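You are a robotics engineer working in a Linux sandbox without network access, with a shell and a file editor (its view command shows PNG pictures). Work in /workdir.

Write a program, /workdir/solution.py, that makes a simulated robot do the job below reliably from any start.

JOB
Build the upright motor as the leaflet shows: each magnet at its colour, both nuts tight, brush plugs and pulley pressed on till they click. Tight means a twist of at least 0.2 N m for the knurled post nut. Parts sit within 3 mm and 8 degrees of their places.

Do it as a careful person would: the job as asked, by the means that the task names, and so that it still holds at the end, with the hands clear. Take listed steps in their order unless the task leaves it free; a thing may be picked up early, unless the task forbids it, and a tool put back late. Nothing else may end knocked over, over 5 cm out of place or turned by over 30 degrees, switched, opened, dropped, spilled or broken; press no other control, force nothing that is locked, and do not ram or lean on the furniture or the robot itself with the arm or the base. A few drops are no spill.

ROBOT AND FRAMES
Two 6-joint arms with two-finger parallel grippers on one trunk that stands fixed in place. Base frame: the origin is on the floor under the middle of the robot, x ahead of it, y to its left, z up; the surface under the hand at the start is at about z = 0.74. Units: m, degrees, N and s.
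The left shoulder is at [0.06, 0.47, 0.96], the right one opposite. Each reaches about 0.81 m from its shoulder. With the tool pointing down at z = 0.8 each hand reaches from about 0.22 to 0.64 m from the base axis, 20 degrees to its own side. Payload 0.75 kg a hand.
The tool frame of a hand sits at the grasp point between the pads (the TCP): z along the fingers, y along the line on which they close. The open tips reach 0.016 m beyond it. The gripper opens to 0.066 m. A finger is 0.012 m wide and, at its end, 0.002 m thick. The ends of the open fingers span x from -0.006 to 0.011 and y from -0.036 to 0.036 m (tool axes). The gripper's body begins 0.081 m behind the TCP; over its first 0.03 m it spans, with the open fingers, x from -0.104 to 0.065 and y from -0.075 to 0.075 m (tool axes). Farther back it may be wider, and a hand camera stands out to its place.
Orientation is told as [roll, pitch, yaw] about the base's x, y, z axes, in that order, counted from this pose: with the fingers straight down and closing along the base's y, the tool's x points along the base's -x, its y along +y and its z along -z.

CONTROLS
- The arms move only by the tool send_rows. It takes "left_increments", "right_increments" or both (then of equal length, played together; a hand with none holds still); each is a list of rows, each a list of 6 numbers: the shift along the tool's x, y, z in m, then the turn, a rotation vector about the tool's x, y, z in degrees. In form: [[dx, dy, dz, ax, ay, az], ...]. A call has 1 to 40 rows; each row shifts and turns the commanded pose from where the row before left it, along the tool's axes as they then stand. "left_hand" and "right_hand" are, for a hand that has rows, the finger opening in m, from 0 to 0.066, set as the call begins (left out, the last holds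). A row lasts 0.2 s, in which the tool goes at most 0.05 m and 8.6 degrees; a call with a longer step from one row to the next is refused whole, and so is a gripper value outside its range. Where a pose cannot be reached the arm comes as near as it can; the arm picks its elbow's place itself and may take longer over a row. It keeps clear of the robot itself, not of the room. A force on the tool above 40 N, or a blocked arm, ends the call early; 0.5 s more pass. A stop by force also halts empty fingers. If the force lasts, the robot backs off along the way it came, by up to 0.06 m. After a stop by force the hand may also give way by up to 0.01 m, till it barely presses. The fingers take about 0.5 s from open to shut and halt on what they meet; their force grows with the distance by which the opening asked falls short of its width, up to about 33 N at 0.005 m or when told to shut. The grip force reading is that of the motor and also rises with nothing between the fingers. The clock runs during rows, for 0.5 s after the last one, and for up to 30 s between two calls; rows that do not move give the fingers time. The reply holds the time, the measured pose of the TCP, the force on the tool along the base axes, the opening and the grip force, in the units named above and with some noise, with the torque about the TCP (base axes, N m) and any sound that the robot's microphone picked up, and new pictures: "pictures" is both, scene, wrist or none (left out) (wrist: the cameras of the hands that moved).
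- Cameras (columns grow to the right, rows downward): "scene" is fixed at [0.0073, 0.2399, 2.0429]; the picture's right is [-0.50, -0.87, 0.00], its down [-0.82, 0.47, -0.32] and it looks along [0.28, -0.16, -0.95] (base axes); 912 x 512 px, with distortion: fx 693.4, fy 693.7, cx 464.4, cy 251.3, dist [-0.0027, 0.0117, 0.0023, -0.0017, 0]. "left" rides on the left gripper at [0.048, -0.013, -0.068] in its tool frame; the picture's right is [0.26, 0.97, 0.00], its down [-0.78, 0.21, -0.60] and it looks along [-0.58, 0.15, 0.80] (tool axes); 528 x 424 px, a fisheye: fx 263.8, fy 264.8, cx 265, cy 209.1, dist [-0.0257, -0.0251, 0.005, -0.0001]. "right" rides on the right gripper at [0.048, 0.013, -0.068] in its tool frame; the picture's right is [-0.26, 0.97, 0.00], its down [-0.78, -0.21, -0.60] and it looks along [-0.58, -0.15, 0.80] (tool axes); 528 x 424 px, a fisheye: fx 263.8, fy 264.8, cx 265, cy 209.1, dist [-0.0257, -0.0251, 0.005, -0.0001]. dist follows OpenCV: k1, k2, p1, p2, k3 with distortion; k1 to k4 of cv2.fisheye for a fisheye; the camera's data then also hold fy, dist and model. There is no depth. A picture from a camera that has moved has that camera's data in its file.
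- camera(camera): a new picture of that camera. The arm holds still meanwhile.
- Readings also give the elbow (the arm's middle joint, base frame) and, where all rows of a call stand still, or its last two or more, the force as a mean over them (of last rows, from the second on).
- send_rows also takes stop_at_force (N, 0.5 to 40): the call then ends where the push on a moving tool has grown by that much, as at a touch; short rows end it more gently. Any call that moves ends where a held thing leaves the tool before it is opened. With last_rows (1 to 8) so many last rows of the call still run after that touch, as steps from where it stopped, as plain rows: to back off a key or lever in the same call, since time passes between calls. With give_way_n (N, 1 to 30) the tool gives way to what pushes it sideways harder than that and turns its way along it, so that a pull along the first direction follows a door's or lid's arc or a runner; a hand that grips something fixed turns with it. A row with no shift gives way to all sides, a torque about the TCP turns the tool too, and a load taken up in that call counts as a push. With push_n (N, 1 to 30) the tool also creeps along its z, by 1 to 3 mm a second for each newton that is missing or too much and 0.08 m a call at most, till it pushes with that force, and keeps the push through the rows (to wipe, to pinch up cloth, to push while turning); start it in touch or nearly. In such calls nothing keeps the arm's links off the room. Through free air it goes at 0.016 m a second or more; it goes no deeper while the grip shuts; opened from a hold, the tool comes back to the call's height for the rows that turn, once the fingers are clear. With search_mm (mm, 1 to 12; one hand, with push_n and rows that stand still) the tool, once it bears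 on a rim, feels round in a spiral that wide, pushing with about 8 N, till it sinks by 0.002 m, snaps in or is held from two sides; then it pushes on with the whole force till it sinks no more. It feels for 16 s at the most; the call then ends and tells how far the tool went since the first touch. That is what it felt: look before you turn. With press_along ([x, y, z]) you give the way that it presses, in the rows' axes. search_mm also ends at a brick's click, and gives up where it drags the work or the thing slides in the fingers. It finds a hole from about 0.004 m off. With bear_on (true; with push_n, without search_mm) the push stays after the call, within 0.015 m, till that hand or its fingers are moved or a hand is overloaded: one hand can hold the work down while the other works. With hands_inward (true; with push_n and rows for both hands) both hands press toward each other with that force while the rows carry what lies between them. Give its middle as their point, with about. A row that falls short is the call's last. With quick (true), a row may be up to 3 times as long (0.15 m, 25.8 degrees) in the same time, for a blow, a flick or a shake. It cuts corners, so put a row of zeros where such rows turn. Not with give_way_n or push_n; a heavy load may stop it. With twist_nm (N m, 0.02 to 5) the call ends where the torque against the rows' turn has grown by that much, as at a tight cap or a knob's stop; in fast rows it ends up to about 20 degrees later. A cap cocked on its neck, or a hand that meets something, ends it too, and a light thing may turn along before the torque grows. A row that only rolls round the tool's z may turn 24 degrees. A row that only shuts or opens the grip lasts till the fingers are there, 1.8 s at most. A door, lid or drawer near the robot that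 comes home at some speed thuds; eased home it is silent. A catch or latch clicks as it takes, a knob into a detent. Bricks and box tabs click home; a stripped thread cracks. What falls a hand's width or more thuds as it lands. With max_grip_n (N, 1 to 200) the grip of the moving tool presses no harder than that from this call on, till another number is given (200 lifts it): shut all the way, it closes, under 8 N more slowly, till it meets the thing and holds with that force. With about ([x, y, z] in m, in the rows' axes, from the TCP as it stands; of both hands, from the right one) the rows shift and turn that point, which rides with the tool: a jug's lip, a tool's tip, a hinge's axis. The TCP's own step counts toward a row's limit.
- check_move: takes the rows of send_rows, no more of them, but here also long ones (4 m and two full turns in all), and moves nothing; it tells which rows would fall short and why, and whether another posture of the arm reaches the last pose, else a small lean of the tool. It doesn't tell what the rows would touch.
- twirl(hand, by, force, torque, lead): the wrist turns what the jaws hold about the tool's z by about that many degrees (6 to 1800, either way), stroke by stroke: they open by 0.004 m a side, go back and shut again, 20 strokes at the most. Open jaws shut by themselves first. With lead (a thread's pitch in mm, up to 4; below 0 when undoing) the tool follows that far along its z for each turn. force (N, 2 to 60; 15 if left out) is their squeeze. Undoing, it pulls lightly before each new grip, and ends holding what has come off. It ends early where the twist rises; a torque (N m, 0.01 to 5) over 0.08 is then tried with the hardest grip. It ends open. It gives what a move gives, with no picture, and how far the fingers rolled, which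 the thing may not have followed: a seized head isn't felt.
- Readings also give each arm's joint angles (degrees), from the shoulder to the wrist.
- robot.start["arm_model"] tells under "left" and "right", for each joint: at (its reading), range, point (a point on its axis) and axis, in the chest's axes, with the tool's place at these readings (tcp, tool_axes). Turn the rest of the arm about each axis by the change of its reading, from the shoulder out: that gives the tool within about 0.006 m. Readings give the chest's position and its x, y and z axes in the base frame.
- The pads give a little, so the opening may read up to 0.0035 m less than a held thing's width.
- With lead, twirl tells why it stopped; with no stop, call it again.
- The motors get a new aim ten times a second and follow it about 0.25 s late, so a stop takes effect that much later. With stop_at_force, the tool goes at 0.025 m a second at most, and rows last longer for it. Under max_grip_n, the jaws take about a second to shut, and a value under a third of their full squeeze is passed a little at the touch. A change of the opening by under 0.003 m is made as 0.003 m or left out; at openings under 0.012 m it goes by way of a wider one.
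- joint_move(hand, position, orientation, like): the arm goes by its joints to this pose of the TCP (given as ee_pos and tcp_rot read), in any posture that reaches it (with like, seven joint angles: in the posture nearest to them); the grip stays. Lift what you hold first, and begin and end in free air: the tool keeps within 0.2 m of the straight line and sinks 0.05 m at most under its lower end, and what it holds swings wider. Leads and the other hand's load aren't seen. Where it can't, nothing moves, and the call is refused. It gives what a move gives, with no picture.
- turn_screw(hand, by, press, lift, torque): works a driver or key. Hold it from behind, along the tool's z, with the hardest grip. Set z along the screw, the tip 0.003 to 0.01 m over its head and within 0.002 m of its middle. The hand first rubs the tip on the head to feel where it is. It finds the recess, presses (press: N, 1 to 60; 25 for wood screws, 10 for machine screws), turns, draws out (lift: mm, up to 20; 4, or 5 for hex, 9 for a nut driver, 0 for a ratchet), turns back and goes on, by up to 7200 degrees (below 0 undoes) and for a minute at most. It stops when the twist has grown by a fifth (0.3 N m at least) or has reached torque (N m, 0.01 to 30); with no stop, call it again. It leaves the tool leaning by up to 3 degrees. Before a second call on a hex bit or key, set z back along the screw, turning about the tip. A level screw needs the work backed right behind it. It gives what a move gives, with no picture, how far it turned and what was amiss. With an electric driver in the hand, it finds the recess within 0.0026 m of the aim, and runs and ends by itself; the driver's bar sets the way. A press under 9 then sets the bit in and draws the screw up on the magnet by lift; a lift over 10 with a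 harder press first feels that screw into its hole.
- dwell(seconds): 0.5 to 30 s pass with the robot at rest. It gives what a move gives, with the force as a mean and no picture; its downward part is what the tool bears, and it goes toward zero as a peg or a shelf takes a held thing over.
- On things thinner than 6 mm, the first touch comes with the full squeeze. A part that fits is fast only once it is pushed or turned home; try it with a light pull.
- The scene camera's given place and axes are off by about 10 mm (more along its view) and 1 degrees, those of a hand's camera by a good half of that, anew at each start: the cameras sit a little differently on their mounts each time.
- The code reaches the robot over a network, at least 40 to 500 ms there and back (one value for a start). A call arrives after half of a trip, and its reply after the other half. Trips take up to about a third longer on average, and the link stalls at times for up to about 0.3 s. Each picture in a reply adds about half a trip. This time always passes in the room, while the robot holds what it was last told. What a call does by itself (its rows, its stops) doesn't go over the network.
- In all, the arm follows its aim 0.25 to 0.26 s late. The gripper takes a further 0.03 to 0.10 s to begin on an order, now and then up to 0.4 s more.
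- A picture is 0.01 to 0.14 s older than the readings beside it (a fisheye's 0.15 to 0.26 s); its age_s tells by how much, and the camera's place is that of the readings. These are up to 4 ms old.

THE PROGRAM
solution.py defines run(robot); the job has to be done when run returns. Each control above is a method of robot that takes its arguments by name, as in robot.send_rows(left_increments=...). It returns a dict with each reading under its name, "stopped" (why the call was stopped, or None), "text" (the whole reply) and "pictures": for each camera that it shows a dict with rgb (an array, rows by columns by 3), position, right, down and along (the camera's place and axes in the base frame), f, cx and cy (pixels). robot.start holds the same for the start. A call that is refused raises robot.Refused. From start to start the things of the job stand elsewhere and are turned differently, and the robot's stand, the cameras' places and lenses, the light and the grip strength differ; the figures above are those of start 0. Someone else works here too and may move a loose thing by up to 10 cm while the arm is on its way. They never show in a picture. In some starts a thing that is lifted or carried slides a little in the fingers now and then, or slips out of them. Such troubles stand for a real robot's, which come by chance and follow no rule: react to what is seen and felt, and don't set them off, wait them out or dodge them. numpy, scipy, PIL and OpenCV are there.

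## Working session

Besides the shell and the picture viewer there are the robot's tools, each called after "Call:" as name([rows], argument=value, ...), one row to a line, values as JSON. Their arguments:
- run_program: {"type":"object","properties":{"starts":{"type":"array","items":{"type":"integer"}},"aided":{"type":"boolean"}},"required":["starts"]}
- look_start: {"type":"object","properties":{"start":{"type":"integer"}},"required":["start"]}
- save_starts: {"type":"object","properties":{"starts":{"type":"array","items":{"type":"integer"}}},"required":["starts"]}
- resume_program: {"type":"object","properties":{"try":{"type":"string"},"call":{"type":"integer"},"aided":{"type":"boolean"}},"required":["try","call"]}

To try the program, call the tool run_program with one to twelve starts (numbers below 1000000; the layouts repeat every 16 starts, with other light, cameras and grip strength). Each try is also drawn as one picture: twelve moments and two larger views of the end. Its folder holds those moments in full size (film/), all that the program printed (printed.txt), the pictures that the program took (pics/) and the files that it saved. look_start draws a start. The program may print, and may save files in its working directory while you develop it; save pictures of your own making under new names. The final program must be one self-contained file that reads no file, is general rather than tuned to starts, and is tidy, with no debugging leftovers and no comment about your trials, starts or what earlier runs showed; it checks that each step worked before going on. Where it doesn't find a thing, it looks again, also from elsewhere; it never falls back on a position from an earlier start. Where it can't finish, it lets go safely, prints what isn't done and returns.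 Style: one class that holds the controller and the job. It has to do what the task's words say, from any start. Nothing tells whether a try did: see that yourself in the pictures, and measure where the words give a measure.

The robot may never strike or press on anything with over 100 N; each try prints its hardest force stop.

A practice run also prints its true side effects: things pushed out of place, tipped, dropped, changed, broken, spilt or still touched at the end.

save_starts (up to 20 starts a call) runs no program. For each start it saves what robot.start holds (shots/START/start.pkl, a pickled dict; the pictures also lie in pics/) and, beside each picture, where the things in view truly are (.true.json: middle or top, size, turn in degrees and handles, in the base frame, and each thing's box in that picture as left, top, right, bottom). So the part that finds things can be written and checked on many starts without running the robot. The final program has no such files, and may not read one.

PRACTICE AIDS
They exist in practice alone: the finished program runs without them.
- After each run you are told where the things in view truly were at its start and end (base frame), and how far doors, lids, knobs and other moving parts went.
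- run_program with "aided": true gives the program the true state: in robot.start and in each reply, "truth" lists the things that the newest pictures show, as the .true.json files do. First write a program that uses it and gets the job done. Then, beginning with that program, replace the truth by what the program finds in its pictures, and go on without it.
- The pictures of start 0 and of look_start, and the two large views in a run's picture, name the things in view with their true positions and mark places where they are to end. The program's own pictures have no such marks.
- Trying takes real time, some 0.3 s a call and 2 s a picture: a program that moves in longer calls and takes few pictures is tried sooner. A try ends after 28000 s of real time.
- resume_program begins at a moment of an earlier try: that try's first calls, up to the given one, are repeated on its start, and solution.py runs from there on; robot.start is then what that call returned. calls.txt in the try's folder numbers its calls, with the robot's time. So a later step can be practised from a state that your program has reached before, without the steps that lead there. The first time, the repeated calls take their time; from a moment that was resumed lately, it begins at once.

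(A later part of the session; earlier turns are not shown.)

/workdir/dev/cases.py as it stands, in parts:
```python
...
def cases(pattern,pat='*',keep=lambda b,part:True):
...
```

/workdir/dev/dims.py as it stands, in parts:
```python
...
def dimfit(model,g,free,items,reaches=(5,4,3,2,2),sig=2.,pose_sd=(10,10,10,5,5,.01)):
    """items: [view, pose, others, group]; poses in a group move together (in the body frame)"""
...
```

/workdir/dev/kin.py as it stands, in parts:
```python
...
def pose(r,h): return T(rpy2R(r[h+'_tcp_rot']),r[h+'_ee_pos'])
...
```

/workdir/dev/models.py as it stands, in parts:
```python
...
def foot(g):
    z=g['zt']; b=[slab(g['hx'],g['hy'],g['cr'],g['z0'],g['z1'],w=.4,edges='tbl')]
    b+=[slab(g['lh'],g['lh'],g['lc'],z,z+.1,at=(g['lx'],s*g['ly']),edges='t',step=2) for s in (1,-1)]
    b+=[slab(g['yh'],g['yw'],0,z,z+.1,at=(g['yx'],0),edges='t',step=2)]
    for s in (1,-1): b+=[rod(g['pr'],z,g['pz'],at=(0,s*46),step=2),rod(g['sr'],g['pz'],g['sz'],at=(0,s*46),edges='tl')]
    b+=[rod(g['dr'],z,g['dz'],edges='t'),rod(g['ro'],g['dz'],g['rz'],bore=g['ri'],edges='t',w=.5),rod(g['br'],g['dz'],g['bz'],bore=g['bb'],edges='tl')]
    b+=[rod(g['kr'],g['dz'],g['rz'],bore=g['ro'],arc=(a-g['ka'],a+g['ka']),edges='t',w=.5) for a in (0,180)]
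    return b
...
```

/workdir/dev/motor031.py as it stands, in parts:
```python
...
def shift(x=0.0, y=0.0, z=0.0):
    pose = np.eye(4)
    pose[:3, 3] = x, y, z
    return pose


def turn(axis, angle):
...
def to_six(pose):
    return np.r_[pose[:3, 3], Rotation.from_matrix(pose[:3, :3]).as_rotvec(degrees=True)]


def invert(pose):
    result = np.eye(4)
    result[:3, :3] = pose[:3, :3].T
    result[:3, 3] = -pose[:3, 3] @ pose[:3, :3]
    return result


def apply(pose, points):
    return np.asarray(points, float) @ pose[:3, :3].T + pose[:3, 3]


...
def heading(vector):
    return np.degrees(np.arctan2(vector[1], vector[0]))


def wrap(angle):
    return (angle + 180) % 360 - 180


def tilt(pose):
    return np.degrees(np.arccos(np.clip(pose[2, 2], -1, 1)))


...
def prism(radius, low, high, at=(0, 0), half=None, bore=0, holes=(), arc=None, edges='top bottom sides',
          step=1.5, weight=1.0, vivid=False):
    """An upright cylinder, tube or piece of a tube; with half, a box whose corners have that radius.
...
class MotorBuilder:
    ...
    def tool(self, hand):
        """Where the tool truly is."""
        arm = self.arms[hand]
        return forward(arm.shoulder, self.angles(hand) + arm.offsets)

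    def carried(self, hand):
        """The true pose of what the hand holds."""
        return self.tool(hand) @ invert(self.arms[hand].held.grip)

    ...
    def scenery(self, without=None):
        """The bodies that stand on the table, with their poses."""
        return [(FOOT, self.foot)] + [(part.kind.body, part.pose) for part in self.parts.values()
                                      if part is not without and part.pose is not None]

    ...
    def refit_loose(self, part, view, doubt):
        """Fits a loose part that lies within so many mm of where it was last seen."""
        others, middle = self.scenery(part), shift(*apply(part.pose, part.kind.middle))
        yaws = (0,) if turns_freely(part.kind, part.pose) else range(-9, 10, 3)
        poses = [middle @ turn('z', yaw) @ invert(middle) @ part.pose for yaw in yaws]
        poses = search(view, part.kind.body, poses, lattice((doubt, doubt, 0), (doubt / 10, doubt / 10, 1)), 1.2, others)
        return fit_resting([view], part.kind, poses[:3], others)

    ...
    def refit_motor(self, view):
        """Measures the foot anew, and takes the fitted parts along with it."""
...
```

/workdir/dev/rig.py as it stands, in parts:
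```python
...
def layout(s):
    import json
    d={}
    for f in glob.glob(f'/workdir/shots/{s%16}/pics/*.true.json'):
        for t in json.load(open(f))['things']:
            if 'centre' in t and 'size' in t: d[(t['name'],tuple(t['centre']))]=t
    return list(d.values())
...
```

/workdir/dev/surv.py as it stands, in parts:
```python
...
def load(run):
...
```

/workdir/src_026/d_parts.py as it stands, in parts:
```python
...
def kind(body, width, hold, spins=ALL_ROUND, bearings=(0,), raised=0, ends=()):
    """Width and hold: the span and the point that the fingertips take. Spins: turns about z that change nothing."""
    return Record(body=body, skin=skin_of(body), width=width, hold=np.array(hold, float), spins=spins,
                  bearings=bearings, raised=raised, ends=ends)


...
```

View /workdir/v/a.png

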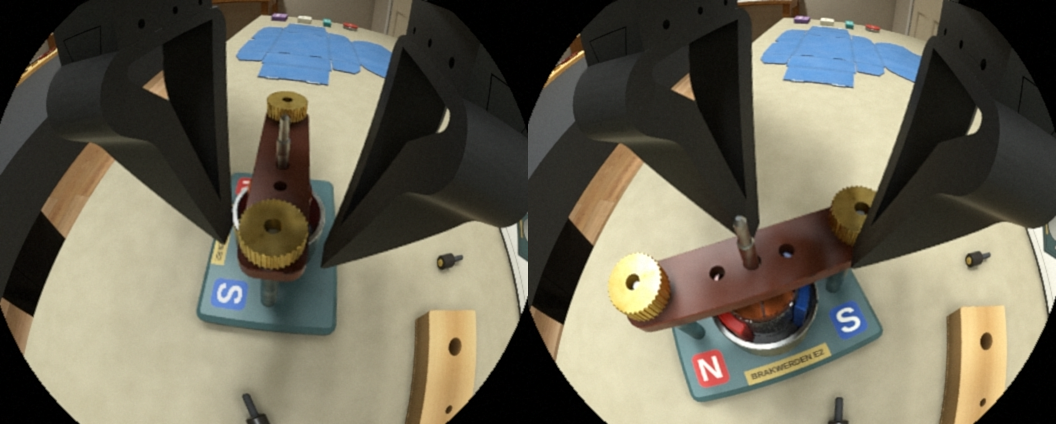

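```bash
cd /workdir && W=135 dev/g 031_start13 46 215 | grep -v "spot\| foot \|host" | head -90
```

```text
47 route ring [('l', 0.0), ('l', 0.1)] 5.0 5.0 58
49 rest sup 0.64 n 264 ring [0.15 0.08 -1.3 -0. 0. -0.]
51 rest sup 0.66 n 268 ring [0.22 -0.19 -1.46 -0. 0. -0.]
52 at grasp [-0.4 -0.32 -0.43 0.02 -0.23 0.15]
53 shut 56.6 32.8
55 held sup 0.40 n 277 [0.05 0.1 0.19 0.35 0.01 -0.55] loose [-0.33 0.22 1.7] slide 0.0
59 held sup 0.42 n 277 [-0.36 -0.06 0.31 0.02 0.02 -0.02] loose [-0.33 0.23 1.77] slide 0.0
62 held sup 0.41 n 277 [-0.37 0.1 0.28 0.23 0.02 -0.36] loose [-0.3 0.22 1.76] slide 0.0
63 held sup 0.40 n 277 [-0.39 0.09 0.29 0.25 0.02 -0.38] loose [-0.31 0.22 1.77] slide 0.0
63 MISHAP the ring cannot be made out between the fingers
66 held sup 0.45 n 277 [-0.12 -0.1 0.3 0.01 0.02 -0.01] loose [-0.28 0.23 1.65] slide 0.0
68 set down [1.54 0.97 -0.21 -0.02 -0.5 0.15]
70 route ring [('l', 0.0), ('l', 0.9)] 5.01 5.04 58
73 rest sup 0.67 n 260 ring [0.8 0.37 -1.35 -0. 0. -0.]
75 rest sup 0.76 n 264 ring [0.27 0.45 -2.01 -0. 0. 0.]
78 unsettled [-0.79 0.53 -0.96 -0.18 0.41 -0.11]
78 at grasp [-0.9 0.49 -0.93 -0.18 0.41 -0.11]
79 shut 56.6 32.7
81 held sup 0.40 n 265 [-1.2 -0.19 -0. 0.46 -0.01 -0.5] loose [-0.23 0.3 2.3] slide -0.0
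86 held sup 0.37 n 265 [-0.57 0.23 0.12 1.02 0.01 -1.] loose [-0.17 0.3 2.27] slide -0.0
89 held sup 0.43 n 267 [-1.09 -0.15 0.06 0.66 0.01 -0.66] loose [-0.16 0.3 2.33] slide -0.0
90 held sup 0.43 n 266 [-1.12 -0.17 0.03 0.63 0. -0.64] loose [-0.15 0.3 2.32] slide -0.0
90 MISHAP the ring cannot be made out between the fingers
93 held sup 0.40 n 265 [-1.06 -0.32 0.07 0.52 0.01 -0.52] loose [-0.23 0.31 2.34] slide -0.0
95 set down [-1.2 -0.04 0.08 -0.1 0.1 0.01]
97 route ring [('l', 0.7), ('l', 0.3)] 14.98 14.97 58
100 rest sup 0.69 n 267 ring [0.6 -0.41 -1. -0. 0. -0.]
102 rest sup 0.72 n 274 ring [0.25 0.19 -1.19 -0. 0. -0.]
103 at grasp [-0.15 -0.86 -0.78 0.15 0.13 0.14]
104 shut 57.0 33.0
106 held sup 0.49 n 276 [-0.03 0.02 0.25 0.06 0.02 -0.13] loose [-0.16 0.27 1.56] slide -0.0
111 held sup 0.60 n 276 [-0.06 0.35 0.16 0.37 0.02 -0.81] loose [-0.4 0.21 0.98] slide 0.0
114 held sup 0.61 n 276 [0.01 0.02 0.11 0.07 0.02 -0.08] loose [-0.32 -0.14 0.32] slide 0.0
115 dry [-0.31 -0.14 6.27]
116 peck 22.75 [0. 0.] [-0.65 -0.89 -6.54] [-0.2, 0.2, 0.8] 57.0
117 lower 10.95 [0.1 -0.81 2.65] [0.9, -0.2, 5.8]
120 placed sup 0.79 n 200 [0.04 -0.95 -1.48 0.54 0.73 0.]
120 DONE ring t=329 [('steel yok', [500, 110, 770], -21.0, 0), ('brown bea', [636, 235, 744], -106.0, 0), ('motor foo', [500, 110, 786]
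120 route red magnet [('l', 0.0), ('l', 1.7)] 0.0 0.04 36.8
123 rest sup 0.86 n 115 red magnet [-0.01 0.11 -0.09 -0. -0. -0.49]
125 rest sup 0.74 n 139 red magnet [-0.19 -0.05 -0.32 -0. -0. 0.22]
126 at grasp [-1.24 0.28 -0.44 0.11 -0.31 0.06]
127 shut 35.5 32.4
129 held sup 0.64 n 138 [0.42 0.08 0.04 0.19 -0.02 -0.06] loose [0.33 0.25 1.56] slide -0.0
134 held sup 0.72 n 138 [0.01 0.08 0.02 0.04 -0.01 -0.19] loose [-0.01 0.12 -0.17] slide 0.0
139 held sup 0.69 n 137 [-0.01 0.02 0.02 -0.03 -0.01 -0.04] loose [-0.02 0.06 -0.11] slide 0.0
140 dry [0. -0.08 6.]
141 peck 45.52 [0. 0.] [0.39 -0.6 -3.45] [1.0, -1.0, 1.4] 35.5
142 lower 25.32 [-1.49 -2.17 -0.53] [1.0, -0.8, 2.1]
143 dry [-0.59 -0.51 1.88]
144 peck 22.32 [0. 0.] [0.54 -0.78 0.22] [1.0, -1.8, 9.2] 35.5
145 peck 22.32 [-0.3 0.6] [-0.08 0.13 0.23] [0.6, -0.5, 10.4] 35.5
146 peck 22.32 [0. 1.2] [0.22 0.68 0.15] [-1.2, -0.2, 10.3] 35.5
147 peck 22.32 [-0.6 -1.2] [0.3 0.01 0.16] [0.7, -0.6, 11.5] 35.2
148 peck 22.32 [-0.6 -1.5] [-0.47 -1.52 0.15] [-0.4, -0.4, 10.2] 35.2
151 held sup 0.82 n 151 [0.41 -0.05 -0.01 -1.25 7.84 -1.91] loose [0.39 -0.03 -0.45] slide -0.0
154 held sup 0.80 n 150 [-0.1 0.04 0.01 0.22 0.15 -0.1] loose [-0.12 0.07 -0.09] slide 0.0
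155 dry [0.69 -0.41 6.91]
156 peck 45.62 [0. 0.] [0.19 -0.28 -5.07] [1.7, -1.4, 1.6] 35.2
157 lower 25.42 [-1.52 -1.98 0.03] [0.7, -1.2, 1.6]
158 dry [-1.55 -1. 2.2]
159 peck 22.42 [0. -0.3] [0.04 -1.69 -0.13] [4.6, -4.5, 10.2] 35.2
160 peck 22.42 [0. 0.6] [-0.64 0.18 0.02] [-2.1, 1.8, 9.7] 35.2
161 peck 22.42 [0.6 1.2] [1.14 0.37 -0.24] [3.6, -4.2, 11.4] 35.2
162 peck 22.42 [-0.3 1.8] [-0.79 1.49 -0.47] [-2.3, 1.0, 7.8] 35.2
163 peck 22.42 [0.6 2.1] [0.19 1.48 -0.51] [0.1, -1.0, 9.6] 35.2
164 peck 22.42 [-0.6 -1.8] [-0.16 -1.02 -0.48] [0.9, -1.7, 11.3] 35.2
167 held sup 0.86 n 160 [0.2 0.1 -0.04 -2.33 8.34 -2.37] loose [0.19 0.04 -1.01] slide -0.0
171 held sup 0.89 n 160 [-0.03 0.04 -0.01 0.21 -0.05 -0.11] loose [-0.01 0.01 -0.08] slide 0.0
172 dry [-0.37 0.8 4.78]
173 peck 45.6 [0. 0.] [0.37 -0.71 -3.64] [2.2, -1.4, 1.6] 35.2
174 lower 25.4 [-1.65 -1.09 0.23] [2.0, -1.3, 1.2]
175 dry [-1.91 -1.09 2.32]
176 peck 22.4 [0. -0.3] [-0.58 -1.21 -0.38] [1.5, -2.4, 9.4] 34.9
177 peck 22.4 [0.3 1.2] [0.19 -0.26 -0.75] [5.2, -5.1, 10.3] 34.9
178 peck 22.4 [0.3 1.8] [-0.31 1.25 -1.25] [3.4, -3.9, 10.5] 34.9
179 peck 22.4 [0.6 2.7] [0.6 1.23 -1.47] [4.9, -5.3, 10.2] 34.6
182 held sup 0.60 n 165 [0.07 0.15 -0.06 -4.39 12.25 -3.32] loose [0.2 0.05 -2.03] slide 0.0
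184 reach ['left hand out of reach, approached as far as the arm can: row 8 (row 8: joint 2 at its end (1 is at the shoulder); short by
185 stopped  3 (left hand): the held thing left the tool
186 MISHAP the red magnet is not between the fingers any more
```

```bash
cd /workdir && cat > dev/errs.py <<'E'
"""errs.py RUN a z: live in-hand and foot estimates against the truth (state right after each in-hand fit)"""
from cases import *
np.set_printoptions(precision=1); a,z=int(sys.argv[2]),int(sys.argv[3])
for c in cases('refit_motor_*',sys.argv[1],lambda b,p:p is not None and a<=b.robot.base<=z):
    b,p,t=c.b,c.part,c.truth; b.refit_motor(c.view); M=b.carried(c.hand)
    T=[x for x in c.reply['truth'] if 'foot' in x['name'] or 'bridge' in x['name'] and x['centre'][2]>.8]
    if t is None or not T: print(c.n,'no truth'); continue
    tc=np.array(t['centre'])*1e3; F=shift(*np.array(T[0]['centre'][:2])*1e3,740)@turn('z',wrap(2*(T[0]['yaw']+90))/2)
    mine=apply(invert(b.foot)@M,p.kind.middle); true=apply(invert(F),tc); L=invert(b.foot)@M
    print(c.n,p.name,'mine',mine,'true',true,'err',mine-true,'tilt %.1f/%s'%(tilt(M),t.get('tilt')),'yaw %.1f/%.0f'%(heading(L[:2,0]),t['yaw']-heading(F[:2,0])),'lean %.0f'%tilt(b.tool(c.hand)@POINTING_DOWN),[(x['name'][:5],apply(invert(F),np.array(x['centre'])*1e3).round()[:2]) for x in c.reply['truth'] if 'ring' in x['name'] and 'yoke' in x['name'] and 'magnet' in p.name])
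E
./py dev/errs.py 031_start13 120 190 | sed 's/  */ /g' | cut -c1-200; ./show 031_start13 0055_held 0059_held 0102_rest 0120_placed 0139_held 0139_foot 0139_host 0151_held
```

```text
134 red magnet mine [ 1.1 16.3 77.7] true [ 1. 16. 78.] err [ 0.1 0.3 -0.3] tilt 0.3/1 yaw 90.7/91 lean 0 [('steel', array([0., 0.]))]
139 red magnet mine [-0.4 17.8 71.4] true [ 0. 18. 72.] err [-0.4 -0.2 -0.6] tilt 0.4/1 yaw 90.0/90 lean 0 [('steel', array([0., 0.]))]
151 red magnet mine [ 0.5 16.2 78.4] true [ 0. 16. 79.] err [ 0.5 0.2 -0.6] tilt 7.9/8 yaw 92.3/92 lean 0 [('steel', array([-1., 0.]))]
154 red magnet mine [-0.1 19.4 70.8] true [ 0. 19. 72.] err [-0.1 0.4 -1.2] tilt 0.5/0 yaw 90.4/90 lean 7 [('steel', array([-1., 0.]))]
167 red magnet mine [-1. 17.3 77.7] true [-1. 17. 79.] err [ 0. 0.3 -1.3] tilt 8.3/8 yaw 93.8/94 lean 8 [('steel', array([0., 1.]))]
171 red magnet mine [ 0.2 20. 71.3] true [ 0. 19. 72.] err [ 0.2 1. -0.7] tilt 0.3/0 yaw 89.9/90 lean 16 [('steel', array([0., 1.]))]
182 red magnet mine [-1.3 16.7 74.7] true [-2. 15. 77.] err [ 0.7 1.7 -2.3] tilt 12.1/11 yaw 96.0/97 lean 16 [('steel', array([-1., 1.]))]
```

View /workdir/v/a.png

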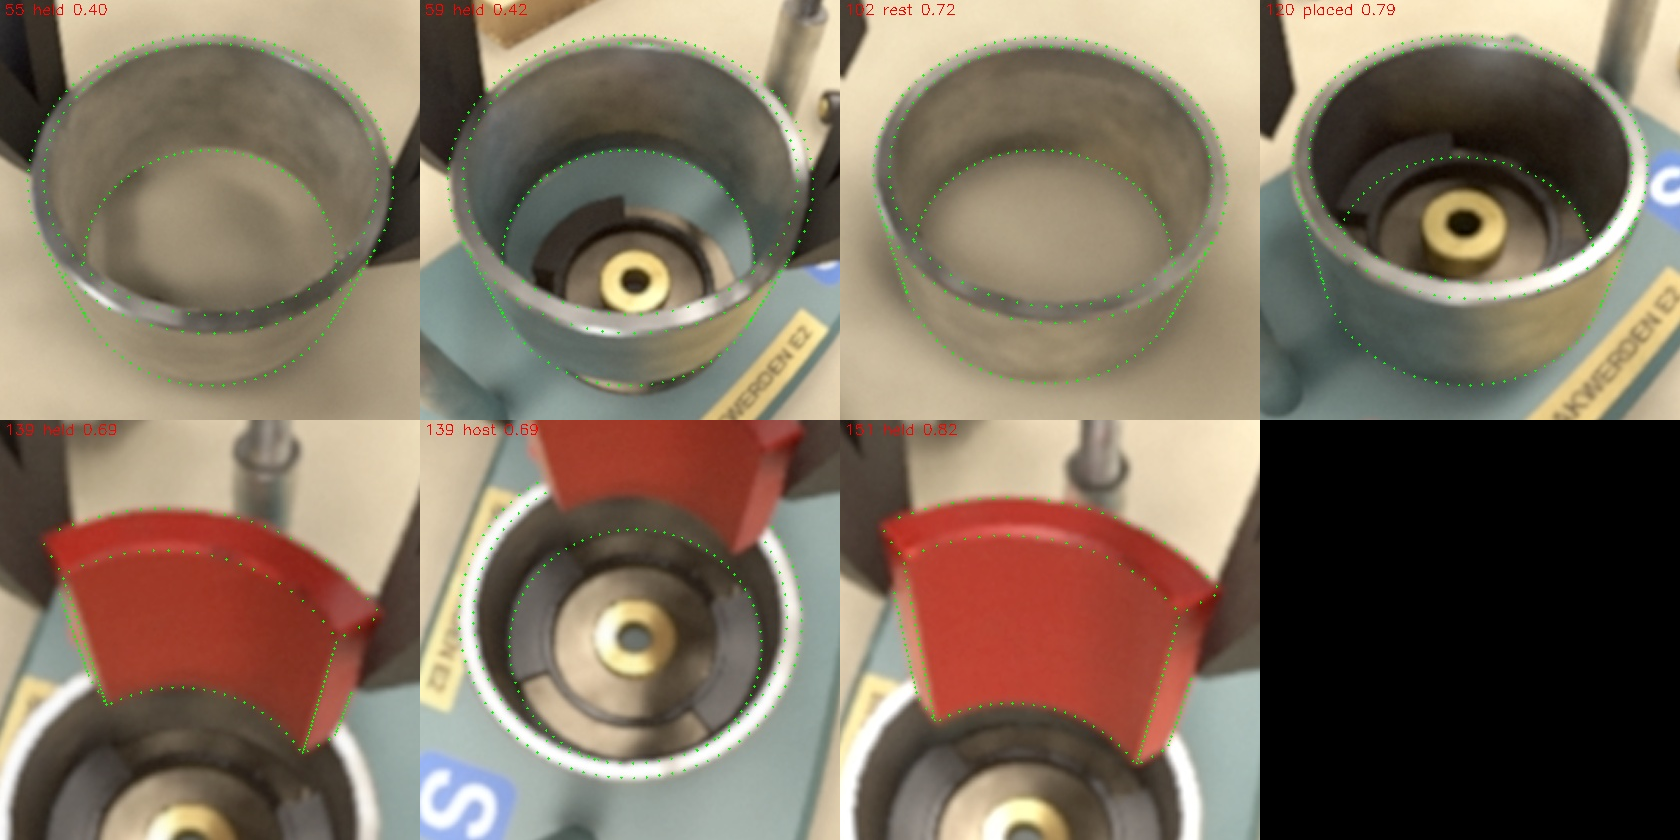

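```bash
cd /workdir && for r in runs/030_* runs/031_*; do awk -v r=${r:5} '/route/{name=$3" "$4; lean=$(NF-1)} /peck 2[1-4]/ && name~/magnet/{s=$0; sub(/^[^\]]*\]/,"",s); gsub(/[][,]/," ",s); split(s,a," "); sg=(name~/red/)?1:-1; if(name!=last){printf "\n%s %s L%d:",r,substr(name,1,1),lean; last=name}; printf " (%.1f %.1f %.1f)",1.8+sg*a[2],a[1],a[3]} /held/ && name==last{printf "|"} /DONE/ && name==last{printf " OK"}' $r/debug.txt; done; echo; W=135 dev/g 031_start8 95 175 | grep -v "spot\| foot \|host" | head -60
```

```text
030_start1 r L19: (0.2 -0.4 -0.4) (2.6 0.6 -0.4) (3.0 -0.8 -5.9) OK
030_start1 b L30: (0.1 1.4 -3.8) OK
030_start10 r L4: (0.8 0.2 0.0) (3.0 -0.3 -5.2) OK
030_start10 b L10: (1.1 0.1 -5.4) OK
030_start12 r L19: (1.7 1.0 -4.8) OK
030_start12 b L4: (1.8 0.0 0.6) (1.8 0.0 0.8) (2.2 -0.3 0.6) (0.1 0.7 0.4) (2.5 0.1 -0.1)||| (1.9 0.2 0.7) (1.7 0.7 0.7) (1.3 -0.7 0.7) (1.7 -0.6 0.6) (2.7 -0.4 -2.8) OK
030_start5 r L0: (0.0 -0.1 -5.1) OK
030_start5 b L5: (0.4 0.2 -5.6) OK
030_start8 r L10: (0.4 1.3 1.1) (1.3 0.1 0.8) (1.7 -0.1 0.8) (2.1 -0.6 0.8) (2.3 1.4 0.6)|||
031_start0 r L0: (0.7 -0.1 1.1) (2.4 -0.5 0.7) (1.2 0.4 0.9) (3.1 -0.6 -4.6) OK
031_start0 b L0: (0.8 0.7 -5.4) OK
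031_start1 r L19: (0.0 0.9 0.1) (2.7 -0.6 -4.9) OK
031_start1 b L30: (0.7 0.1 -4.4) OK
031_start12 r L19: (-0.1 0.4 1.0) (2.9 -0.2 -3.2) OK
031_start12 b L4: (1.5 0.3 -4.2) OK
031_start13 r L0: (1.0 0.5 0.2) (1.9 -0.1 0.2) (2.5 0.2 0.1) (1.8 0.3 0.2) (0.3 -0.5 0.1)|| (0.1 0.0 -0.1) (2.0 -0.6 0.0) (2.2 1.1 -0.2) (3.3 -0.8 -0.5) (3.3 0.2 -0.5) (0.8 -0.2 -0.5)|| (0.6 -0.6 -0.4) (1.5 0.2 -0.8) (3.0 -0.3 -1.2) (3.0 0.6 -1.5)||
031_start2 r L0: (1.2 0.3 0.7) (1.5 -0.3 0.5) (2.9 -0.2 -5.1) OK
031_start2 b L0: (0.6 0.6 -5.4) OK
031_start8 r L10: (-1.4 0.4 0.9) (4.0 -0.7 -3.7) OK
031_start8 b L20: (-0.9 0.8 1.7) (0.8 0.1 1.5) (1.4 -0.1 1.3) (2.0 -0.9 1.3) (2.6 -0.1 1.1)||| (-0.8 1.1 2.2) (0.9 0.0 2.1) (1.4 -0.4 2.0) (1.8 -0.6 1.9)||||
95 peck 22.97 [0. 0.] [0.36 -3.18 0.94] [4.5, -5.4, 10.3] 35.3
96 peck 22.97 [0. 0.] [-0.67 2.16 -3.72] [0.0, -0.5, 2.6] 35.3
97 lower 13.77 [-0.2 1.02 4.51] [-8.2, 12.5, 8.8]
100 placed sup 0.63 n 43 [-0.02 0.06 1.27 -0.15 -0.52 2.3]
100 DONE red magnet t=300 [('red magne', [399, -21, 776], 92.0, 0), ('blue magn', [290, 120, 759], -140.0, 0), ('motor foo', [400, -40,
100 route blue magnet [('r', 1.9), ('r', 4.1)] 20.0 20.02 36.8
105 rest sup 0.89 n 112 blue magnet [1.03 0.39 -0.18 0. 0. 1.17]
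108 rest sup 0.87 n 128 blue magnet [-0.2 0.21 -0.46 0. 0. 0.06]
109 at grasp [-0.68 -1.05 -0.17 0.21 -0.22 0.12]
110 shut 35.3 33.0
112 held sup 0.66 n 114 [0.11 -0.11 0.05 -0.12 -0.01 -0.] loose [0.05 -0.28 1.77] slide -0.0
117 held sup 0.69 n 107 [-0.03 0. 0.03 -0.07 -0. 0.13] loose [-0.1 -0.23 0.74] slide 0.0
121 held sup 0.71 n 104 [-0.03 -0.02 0.03 -0.03 -0.01 -0.] loose [-0.09 -0.25 0.39] slide 0.0
122 dry [0.73 -0.25 6.29]
123 peck 45.96 [0. 0.] [0.77 -0.76 -6.57] [2.0, 1.5, 1.6] 35.3
124 lower 25.77 [-0.99 1.86 0.57] [1.1, 0.7, 3.1]
125 dry [-0.39 0.58 2.92]
126 peck 22.77 [0. 0.] [0.79 2.66 1.68] [-1.3, -1.1, 8.4] 35.3
127 peck 22.77 [0. -0.3] [0.15 0.99 1.5] [-2.4, -1.8, 9.9] 35.3
128 peck 22.77 [0. -0.6] [-0.13 0.38 1.29] [-1.5, -1.1, 9.8] 35.3
129 peck 22.77 [0. -1.2] [-0.89 -0.16 1.3] [-1.8, -1.3, 9.8] 35.3
130 peck 22.77 [0.3 -1.5] [-0.13 -0.79 1.12] [-2.7, -2.8, 11.0] 35.3
133 held sup 0.73 n 109 [-0.76 -0.15 0.02 2.11 -8.26 1.46] loose [-0.74 -0.22 -0.14] slide 0.0
136 held sup 0.76 n 103 [-0.21 0.14 0.01 1.21 -0.31 1.25] loose [-0.18 0.07 -0.4] slide 0.0
139 held sup 0.77 n 103 [0.06 0.14 0.01 0.43 -0.09 0.1] loose [0.05 -0.01 -0.23] slide -0.0
140 dry [-0.36 0.41 5.38]
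141 peck 45.73 [0. 0.] [-0.25 0.68 -5.45] [0.6, 1.4, 1.2] 35.3
142 lower 25.53 [-2.06 2.1 0.95] [1.4, 1.5, 2.8]
143 dry [-0.61 0.3 3.5]
144 peck 22.53 [0. -0.3] [1.06 2.63 2.2] [-0.4, 0.1, 9.3] 35.3
145 peck 22.53 [0. -0.3] [0.01 0.9 2.15] [-1.6, -2.7, 10.6] 35.3
146 peck 22.53 [0. -1.2] [-0.38 0.4 2.04] [-2.3, -1.8, 10.0] 34.9
147 peck 22.53 [0.3 -1.5] [-0.61 0. 1.87] [-1.3, -0.5, 10.4] 34.6
151 held sup 0.75 n 98 [-1.17 -0.64 0.01 3.03 -10.83 5.44] loose [-0.74 -2.41 4.82] slide 0.0
155 held sup 0.82 n 98 [0.17 0.14 -0. 0.85 -0.95 0.65] loose [0.17 0.14 -2.09] slide 0.0
157 held sup 0.88 n 97 [0.02 0.07 -0. 0.17 -0.05 0.07] loose [0.02 0.07 -0.98] slide 0.0
158 dry [0.44 0.5 5.67]
159 peck 45.52 [0. 0.] [0.18 -0.19 -5.04] [0.8, 1.1, 2.5] 34.6
160 lower 25.32 [-1.26 2.71 -0.5] [0.6, 1.4, 2.9]
161 stopped  3 (right hand): the held thing left the tool
162 MISHAP the blue magnet is not between the fingers any more
```

```bash
cd /workdir && cat > /tmp/v.py <<'E'
from cases import *
np.set_printoptions(precision=1)
for c in cases('refit_motor_*','031_start13,031_start8,030_start12,028_start0',lambda b,p:p is not None and 'magnet' in p.name):
    b,p=c.b,c.part; S=b.foot@p.seat; T=invert(S)@b.tool(c.hand)
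    print(c.run,c.n,p.name,'rot in seat',to_six(invert(S)@b.carried(c.hand))[3:],'tool z',T[:3,2].round(2),'tool x',T[:3,0].round(2),'tip in part',apply(p.grip,FINGERTIP),'grip lean %.1f'%np.degrees(np.arcsin(p.grip[0,2])))
E
./py /tmp/v.py | sed 's/  */ /g'; python3 - <<'E'
import json
for t in json.load(open('/workdir/shots/0/pics/000_scene.true.json'))['things']:
    if any(k in t['name'] for k in('magnet','ring','foot')): print(t)
E
```

```text
031_start13 134 red magnet rot in seat [-0.2 -0.3 0.5] tool z [ 0. 0. -1.] tool x [-1. -0. -0.] tip in part [17.2 -0.2 30.4] grip lean -0.1
031_start13 139 red magnet rot in seat [-0.1 -0.4 -0.2] tool z [ 0. 0. -1.] tool x [-1. 0. -0.] tip in part [17.1 -0.2 30.4] grip lean -0.1
031_start13 151 red magnet rot in seat [-0.1 7.9 2.3] tool z [-0. -0. -1.] tool x [-1. 0. 0.] tip in part [17.5 -0.2 30.7] grip lean 7.7
031_start13 154 red magnet rot in seat [-0.2 0.4 0.3] tool z [ 0.1 -0. -1. ] tool x [-1. 0. -0.1] tip in part [17.4 -0.2 30.6] grip lean 7.9
031_start13 167 red magnet rot in seat [0.8 8.3 3.6] tool z [ 0.1 0. -1. ] tool x [-1. 0. -0.1] tip in part [17.5 -0.3 30.7] grip lean 16.1
031_start13 171 red magnet rot in seat [0.1 0.3 0. ] tool z [ 0.3 -0. -1. ] tool x [-1. 0.1 -0.3] tip in part [17.5 -0.4 30.7] grip lean 16.1
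031_start13 182 red magnet rot in seat [ 2.2 11.9 5.6] tool z [ 0.3 -0. -1. ] tool x [-0.9 0.1 -0.3] tip in part [17.6 -0.5 30.7] grip lean 27.8
031_start8 85 red magnet rot in seat [ 0.4 0.1 -0.1] tool z [-0.2 0. -1. ] tool x [ 1. 0. -0.2] tip in part [17.8 0.1 29. ] grip lean -9.8
031_start8 90 red magnet rot in seat [0.2 0.1 0.1] tool z [-0.2 -0. -1. ] tool x [ 1. 0. -0.2] tip in part [17.8 0.1 29. ] grip lean -9.8
031_start8 117 blue magnet rot in seat [-0. 0.1 0.1] tool z [-0.3 0. -0.9] tool x [ 0.9 -0. -0.3] tip in part [16.6 -0.1 30.9] grip lean -20.1
031_start8 121 blue magnet rot in seat [-0.1 0.5 -0. ] tool z [-0.3 0. -0.9] tool x [ 0.9 -0. -0.3] tip in part [16.6 -0.1 30.9] grip lean -20.1
031_start8 133 blue magnet rot in seat [ 0.4 8.2 -2.7] tool z [-0.3 0. -0.9] tool x [ 0.9 -0. -0.3] tip in part [17.2 -0.2 30.4] grip lean -11.8
031_start8 136 blue magnet rot in seat [ 0. 0.6 -1.8] tool z [-0.2 -0. -1. ] tool x [ 1. 0. -0.2] tip in part [17.4 -0.1 30.3] grip lean -11.5
031_start8 139 blue magnet rot in seat [ 0.5 0.7 -0.5] tool z [-0.2 -0. -1. ] tool x [ 1. 0.1 -0.2] tip in part [17.3 0.1 30.4] grip lean -11.4
031_start8 151 blue magnet rot in seat [-1.7 10.7 -6.2] tool z [-0.2 -0. -1. ] tool x [ 1. 0.1 -0.2] tip in part [18.4 -0.4 29.8] grip lean -0.6
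031_start8 155 blue magnet rot in seat [ 0. 1.6 -1.1] tool z [-0. -0. -1.] tool x [ 1. 0.2 -0. ] tip in part [18.3 -0.3 29.9] grip lean 0.4
031_start8 157 blue magnet rot in seat [ 0.3 0.3 -0.5] tool z [ 0. -0. -1.] tool x [1. 0.2 0. ] tip in part [18.2 -0.2 29.9] grip lean 0.5
030_start12 81 red magnet rot in seat [0.5 0.6 0.9] tool z [-0.3 0. -0.9] tool x [-0.9 0. 0.3] tip in part [16.1 0.4 30.2] grip lean -19.5
030_start12 84 red magnet rot in seat [-1.4 1.3 0.9] tool z [-0.3 0. -0.9] tool x [-0.9 0. 0.3] tip in part [15.1 -0.2 33.8] grip lean -18.2
030_start12 89 red magnet rot in seat [ 0.6 -0.6 -0.4] tool z [-0.3 0. -0.9] tool x [-0.9 0. 0.3] tip in part [15.2 -0.3 33.7] grip lean -18.4
030_start12 115 blue magnet rot in seat [0.7 0.6 0.3] tool z [-0.1 0. -1. ] tool x [ 1. 0. -0.1] tip in part [17.6 -0.4 29.9] grip lean -4.7
030_start12 119 blue magnet rot in seat [-0.3 0.3 -1.3] tool z [-0.1 -0. -1. ] tool x [ 1. 0. -0.1] tip in part [17.6 -0.3 30. ] grip lean -4.5
030_start12 122 blue magnet rot in seat [-0.3 0.3 -0.9] tool z [-0.1 -0. -1. ] tool x [ 1. 0. -0.1] tip in part [17.6 -0.2 30. ] grip lean -4.4
030_start12 135 blue magnet rot in seat [ 0.5 6.8 -0.3] tool z [-0.1 -0. -1. ] tool x [ 1. 0. -0.1] tip in part [18.4 -0.5 29.7] grip lean 2.3
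030_start12 139 blue magnet rot in seat [-0.5 0.9 -2.3] tool z [ 0. -0. -1.] tool x [1. 0.1 0. ] tip in part [18.3 -0.3 29.7] grip lean 3.0
030_start12 145 blue magnet rot in seat [-0.2 0.2 -0. ] tool z [ 0.1 -0. -1. ] tool x [1. 0.1 0.1] tip in part [18.2 -0.2 29.7] grip lean 3.0
028_start0 81 red magnet rot in seat [-0. -0.5 0.6] tool z [ 0. 0. -1.] tool x [ 1. -0. 0.] tip in part [16.3 -0.1 31.7] grip lean 0.4
028_start0 84 red magnet rot in seat [-0.2 -0.3 0.5] tool z [ 0. -0. -1.] tool x [ 1. -0. 0.] tip in part [16.3 -0.1 31.7] grip lean 0.2
028_start0 99 red magnet rot in seat [-0.2 7.3 2. ] tool z [-0. -0. -1.] tool x [ 1. -0. -0.] tip in part [16.9 0.1 31.5] grip lean 7.3
028_start0 103 red magnet rot in seat [-0.2 0.5 0.4] tool z [ 0.1 0. -1. ] tool x [ 1. -0.1 0.1] tip in part [16.9 0.1 31.5] grip lean 7.4
028_start0 117 red magnet rot in seat [ 0.7 -5.9 2.3] tool z [ 0.1 0. -1. ] tool x [ 1. -0.1 0.1] tip in part [18.2 0.6 35.3] grip lean 1.5
028_start0 120 red magnet rot in seat [1.6 8.8 1.6] tool z [ 0. -0. -1.] tool x [ 1. -0.1 0. ] tip in part [18.6 0.3 35.1] grip lean 10.7
028_start0 123 red magnet rot in seat [-0.2 1. 0.1] tool z [ 0.2 -0. -1. ] tool x [ 1. -0.1 0.2] tip in part [17.9 0.1 32.9] grip lean 11.4
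{'name': 'steel yoke ring', 'centre': [0.431, 0.235, 0.756], 'size': [0.058, 0.058, 0.032], 'yaw': 164.0, 'tilt': 0, 'foot_top_z': [0.74, 0.772], 'box': [330, 278, 359, 306]}
{'name': 'red magnet', 'centre': [0.285, 0.132, 0.759], 'size': [0.012, 0.037, 0.039], 'yaw': 174.0, 'tilt': 0, 'foot_top_z': [0.74, 0.779], 'box': [416, 320, 435, 334]}
{'name': 'blue magnet', 'centre': [0.29, 0.217, 0.759], 'size': [0.012, 0.037, 0.039], 'yaw': -110.0, 'tilt': 0, 'foot_top_z': [0.74, 0.779], 'box': [380, 338, 389, 361]}
{'name': 'brown bearing bridge', 'centre': [0.582, 0.254, 0.744], 'size': [0.116, 0.028, 0.008], 'yaw': -86.0, 'tilt': 0, 'foot_top_z': [0.74, 0.748], 'box': [273, 220, 308, 252]}
{'name': 'motor foot', 'centre': [0.4, 0.06, 0.786], 'size': [0.13, 0.09, 0.092], 'yaw': -90.0, 'tilt': 0, 'foot_top_z': [0.74, 0.832], 'box': [391, 229, 469, 296]}
```

```bash
cd /workdir && for r in runs/031_*; do echo -n "${r:5} "; awk '/ rest .* ring/{printf "r%s z%s ",$4,$0~/\[/?gensub(/.*\[ *[-0-9.]+ +[-0-9.]+ +([-0-9.]+).*/,"\\1",1):""} /DONE ring/{exit} / held /{printf "h%s d%s ",$4,gensub(/.*loose \[ *[-0-9.]+ +[-0-9.]+ +([-0-9.]+).*/,"\\1",1)}' $r/debug.txt 2>/dev/null| cut -c1-150; echo; done | grep .; cat > /tmp/v.py <<'E'
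from cases import *
items=[];hs=[]
def model(g): return [prism(g['r'],0,g['h'],bore=g['b'],step=2)]
for c in cases('confirm_ring','031,030'):
    b=c.b; f=b.refit_loose(c.part,c.view,6); f.pose[2,3]=b.table; items.append([c.view,f.pose,b.scenery(c.part),len(items),c.run])
for run in sorted({i[4] for i in items}):
    print(run,end=' '); dimfit(model,dict(r=28.8,b=26.25,h=32.2),['r','b','h'],[i[:4] for i in items if i[4]==run],reaches=(4,3,2,2),pose_sd=(3,3,.05,.05,.05,.01))
dimfit(model,dict(r=28.8,b=26.25,h=32.2),['r','b','h'],[i[:4] for i in items],reaches=(4,3,2,2),pose_sd=(3,3,.05,.05,.05,.01))
E
./py /tmp/v.py
```

```text
031_start0 r0.74 z-1.06 r0.80 z-0.85 h0.66 d0.89 h0.76 d2.81 h0.82 d-0.12 
031_start1 r0.69 z-0.28 r0.67 z-0.23 h0.62 d0.57 h0.67 d0.15 h0.67 d-0.06 
031_start12 r0.81 z-0.5 r0.72 z-0.16 h0.69 d-0.04 h0.75 d-0.09 h0.75 d-0.03 
031_start13 r0.64 z-1.3 r0.66 z-1.46 h0.40 d1.7 h0.42 d1.77 h0.41 d1.76 h0.40 d1.77 h0.45 d1.65 r0.67 z-1.35 r0.76 z-2.01 h0.40 d2.3 h0.37 d2.27 h0.43 d2.33 h0.43
031_start2 r0.73 z-1.24 r0.77 z-1.37 h0.52 d1.58 h0.68 d0.45 h0.76 d-0.1 
031_start8 r0.62 z-1.12 r0.73 z-0.87 h0.66 d1.19 h0.70 d0.3 h0.70 d0.15 
030_start1 med res 0.339 {'r': '28.85±0.04', 'b': '25.97±0.03', 'h': '32.04±0.07'}
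030_start10 med res 0.321 {'r': '28.72±0.04', 'b': '25.83±0.03', 'h': '32.10±0.07'}
030_start12 med res 0.33 {'r': '28.50±0.04', 'b': '26.04±0.03', 'h': '32.56±0.09'}
030_start5 med res 0.283 {'r': '28.28±0.03', 'b': '25.87±0.03', 'h': '32.75±0.10'}
030_start8 med res 0.331 {'r': '28.01±0.04', 'b': '25.54±0.02', 'h': '31.97±0.07'}
031_start0 med res 0.333 {'r': '28.34±0.04', 'b': '25.83±0.03', 'h': '32.54±0.12'}
031_start1 med res 0.422 {'r': '28.67±0.04', 'b': '25.91±0.02', 'h': '32.31±0.06'}
031_start12 med res 0.358 {'r': '28.51±0.03', 'b': '26.00±0.03', 'h': '32.26±0.06'}
031_start13 med res 0.342 {'r': '27.94±0.02', 'b': '25.43±0.02', 'h': '32.02±0.06'}
031_start2 med res 0.263 {'r': '27.98±0.03', 'b': '25.63±0.03', 'h': '32.21±0.10'}
031_start8 med res 0.319 {'r': '28.11±0.04', 'b': '25.58±0.02', 'h': '32.03±0.07'}
med res 0.451 {'r': '28.19±0.01', 'b': '25.72±0.01', 'h': '32.28±0.02'}
```

```bash
cd /workdir && cat > /tmp/v.py <<'E'
from dims import *
import collections
D=collections.defaultdict(set)
for s in range(16):
    for t in layout(s): D[t['name']].add(tuple(t['size']))
for k,v in D.items():
    if 'mailer' not in k and 'panel' not in k: print(k,v)
E
./py /tmp/v.py; for r in runs/03[01]_*; do echo -n "${r:5}:"; grep " shut " $r/debug.txt | head -7 | awk '{printf " %s",$3}'; echo; done; ./show 031_start13 0051_rest 0049_rest; cp v/a.png v/b.png; ./show 031_start1 $(ls runs/031_start1/dbg | grep rest | head -2 | sed 's/.jpg//'); python3 -c "
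import cv2,numpy as np
a,b=cv2.imread('/workdir/v/b.png'),cv2.imread('/workdir/v/a.png'); cv2.imwrite('/workdir/v/a.png',np.hstack([a[:,:840],b[:,:840]]))"
```

```text
steel yoke ring {(0.058, 0.058, 0.032)}
red magnet {(0.012, 0.037, 0.039)}
blue magnet {(0.012, 0.037, 0.039)}
copper armature {(0.036, 0.036, 0.098)}
white thrust collar {(0.015, 0.015, 0.008)}
brown bearing bridge {(0.116, 0.028, 0.008)}
knurled post nut {(0.025, 0.025, 0.013)}
black brush plug {(0.013, 0.013, 0.031)}
yellow drive pulley {(0.028, 0.028, 0.012)}
motor foot {(0.13, 0.09, 0.092)}
drilled parts block {(0.124, 0.05, 0.022)}
leaflet {(0.42, 0.193, 0.265)}
030_start0:
030_start1: 56.5 35.4 35.4 35.2 35.2 35.2 35.0
030_start10: 57.0 35.2 35.5 35.0 13.2 27.2 23.2
030_start12: 56.7 35.4 35.4 35.1 13.8
030_start13:
030_start2:
030_start5: 56.8 35.3 35.3 35.2 12.9 27.4 23.4
030_start8: 56.9 35.3
031_start0: 56.9 35.5 35.5 35.0 13.0 27.4 23.8
031_start1: 56.5 35.4 35.4 35.2 13.6 27.3 23.3
031_start12: 56.7 35.4 35.4 35.4 13.8 0.0 0.0
031_start13: 56.6 56.6 57.0 35.5
031_start2: 57.0 35.5 35.5 35.0 13.2 27.2 23.8
031_start8: 56.9 35.3 35.3
```

View /workdir/v/a.png

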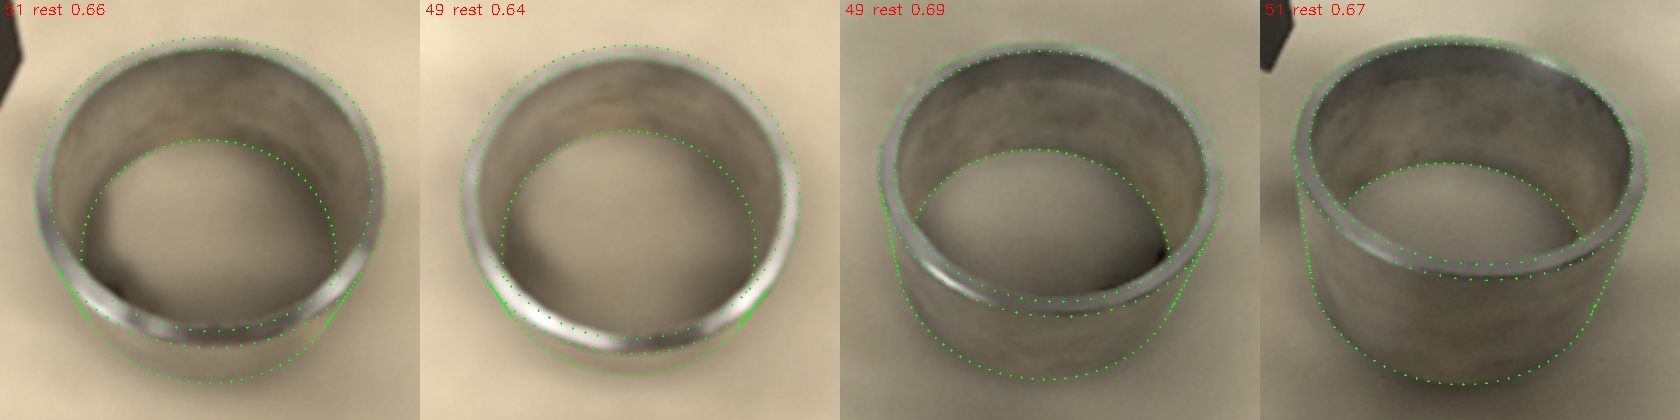

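```bash
cd /workdir && cat > /tmp/v.py <<'E'
from cases import *
items=[];hs=[]
def model(g): return [prism(g['R'],g['l'],31,bore=g['B'],step=2,edges='bottom sides'),prism(g['r'],31,g['h'],bore=g['b'],step=2,edges='top')]
for c in cases('confirm_ring','031,030'):
    b=c.b; f=b.refit_loose(c.part,c.view,6); f.pose[2,3]=b.table; items.append([c.view,f.pose,b.scenery(c.part),len(items),c.run])
g=dict(r=28.3,b=25.9,h=32.2,R=28.8,B=25.7,l=.4)
dimfit(model,g,['r','b','h','R','B'],[i[:4] for i in items],reaches=(4,3,2,2),pose_sd=(3,3,.05,.05,.05,.01))
for name,m in (('old',RING.body),('new',model(g)),('one',[prism(28.3,0,32.2,bore=25.75,step=2)]),('mid',model(dict(g,r=28.35,b=25.85)))):
    F=[fit([i[0]],m,i[1],[2,2,.1,.02,.02,.01],i[2]) for i in items]; s=np.array([f.support for f in F]); Z=np.array([fit([i[0]],m,i[1],[2,2,2,.02,.02,.01],i[2]).pose[2,3]-i[1][2,3] for i in items])
    print(name,s.mean().round(2),np.sort(s)[:4].round(2),Z.mean().round(2),Z.std().round(2))
E
./py /tmp/v.py
```

```text
med res 0.372 {'r': '28.03±0.01', 'b': '25.66±0.01', 'h': '32.45±0.04', 'R': '28.59±0.02', 'B': '25.63±0.02'}
old 0.56 [0.08 0.29 0.35 0.37] -1.87 1.18
new 0.75 [0.07 0.63 0.66 0.67] -0.01 0.84
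one 0.7 [0.07 0.55 0.61 0.62] -0.15 0.96
mid 0.69 [0.08 0.42 0.48 0.53] -0.72 0.93
```

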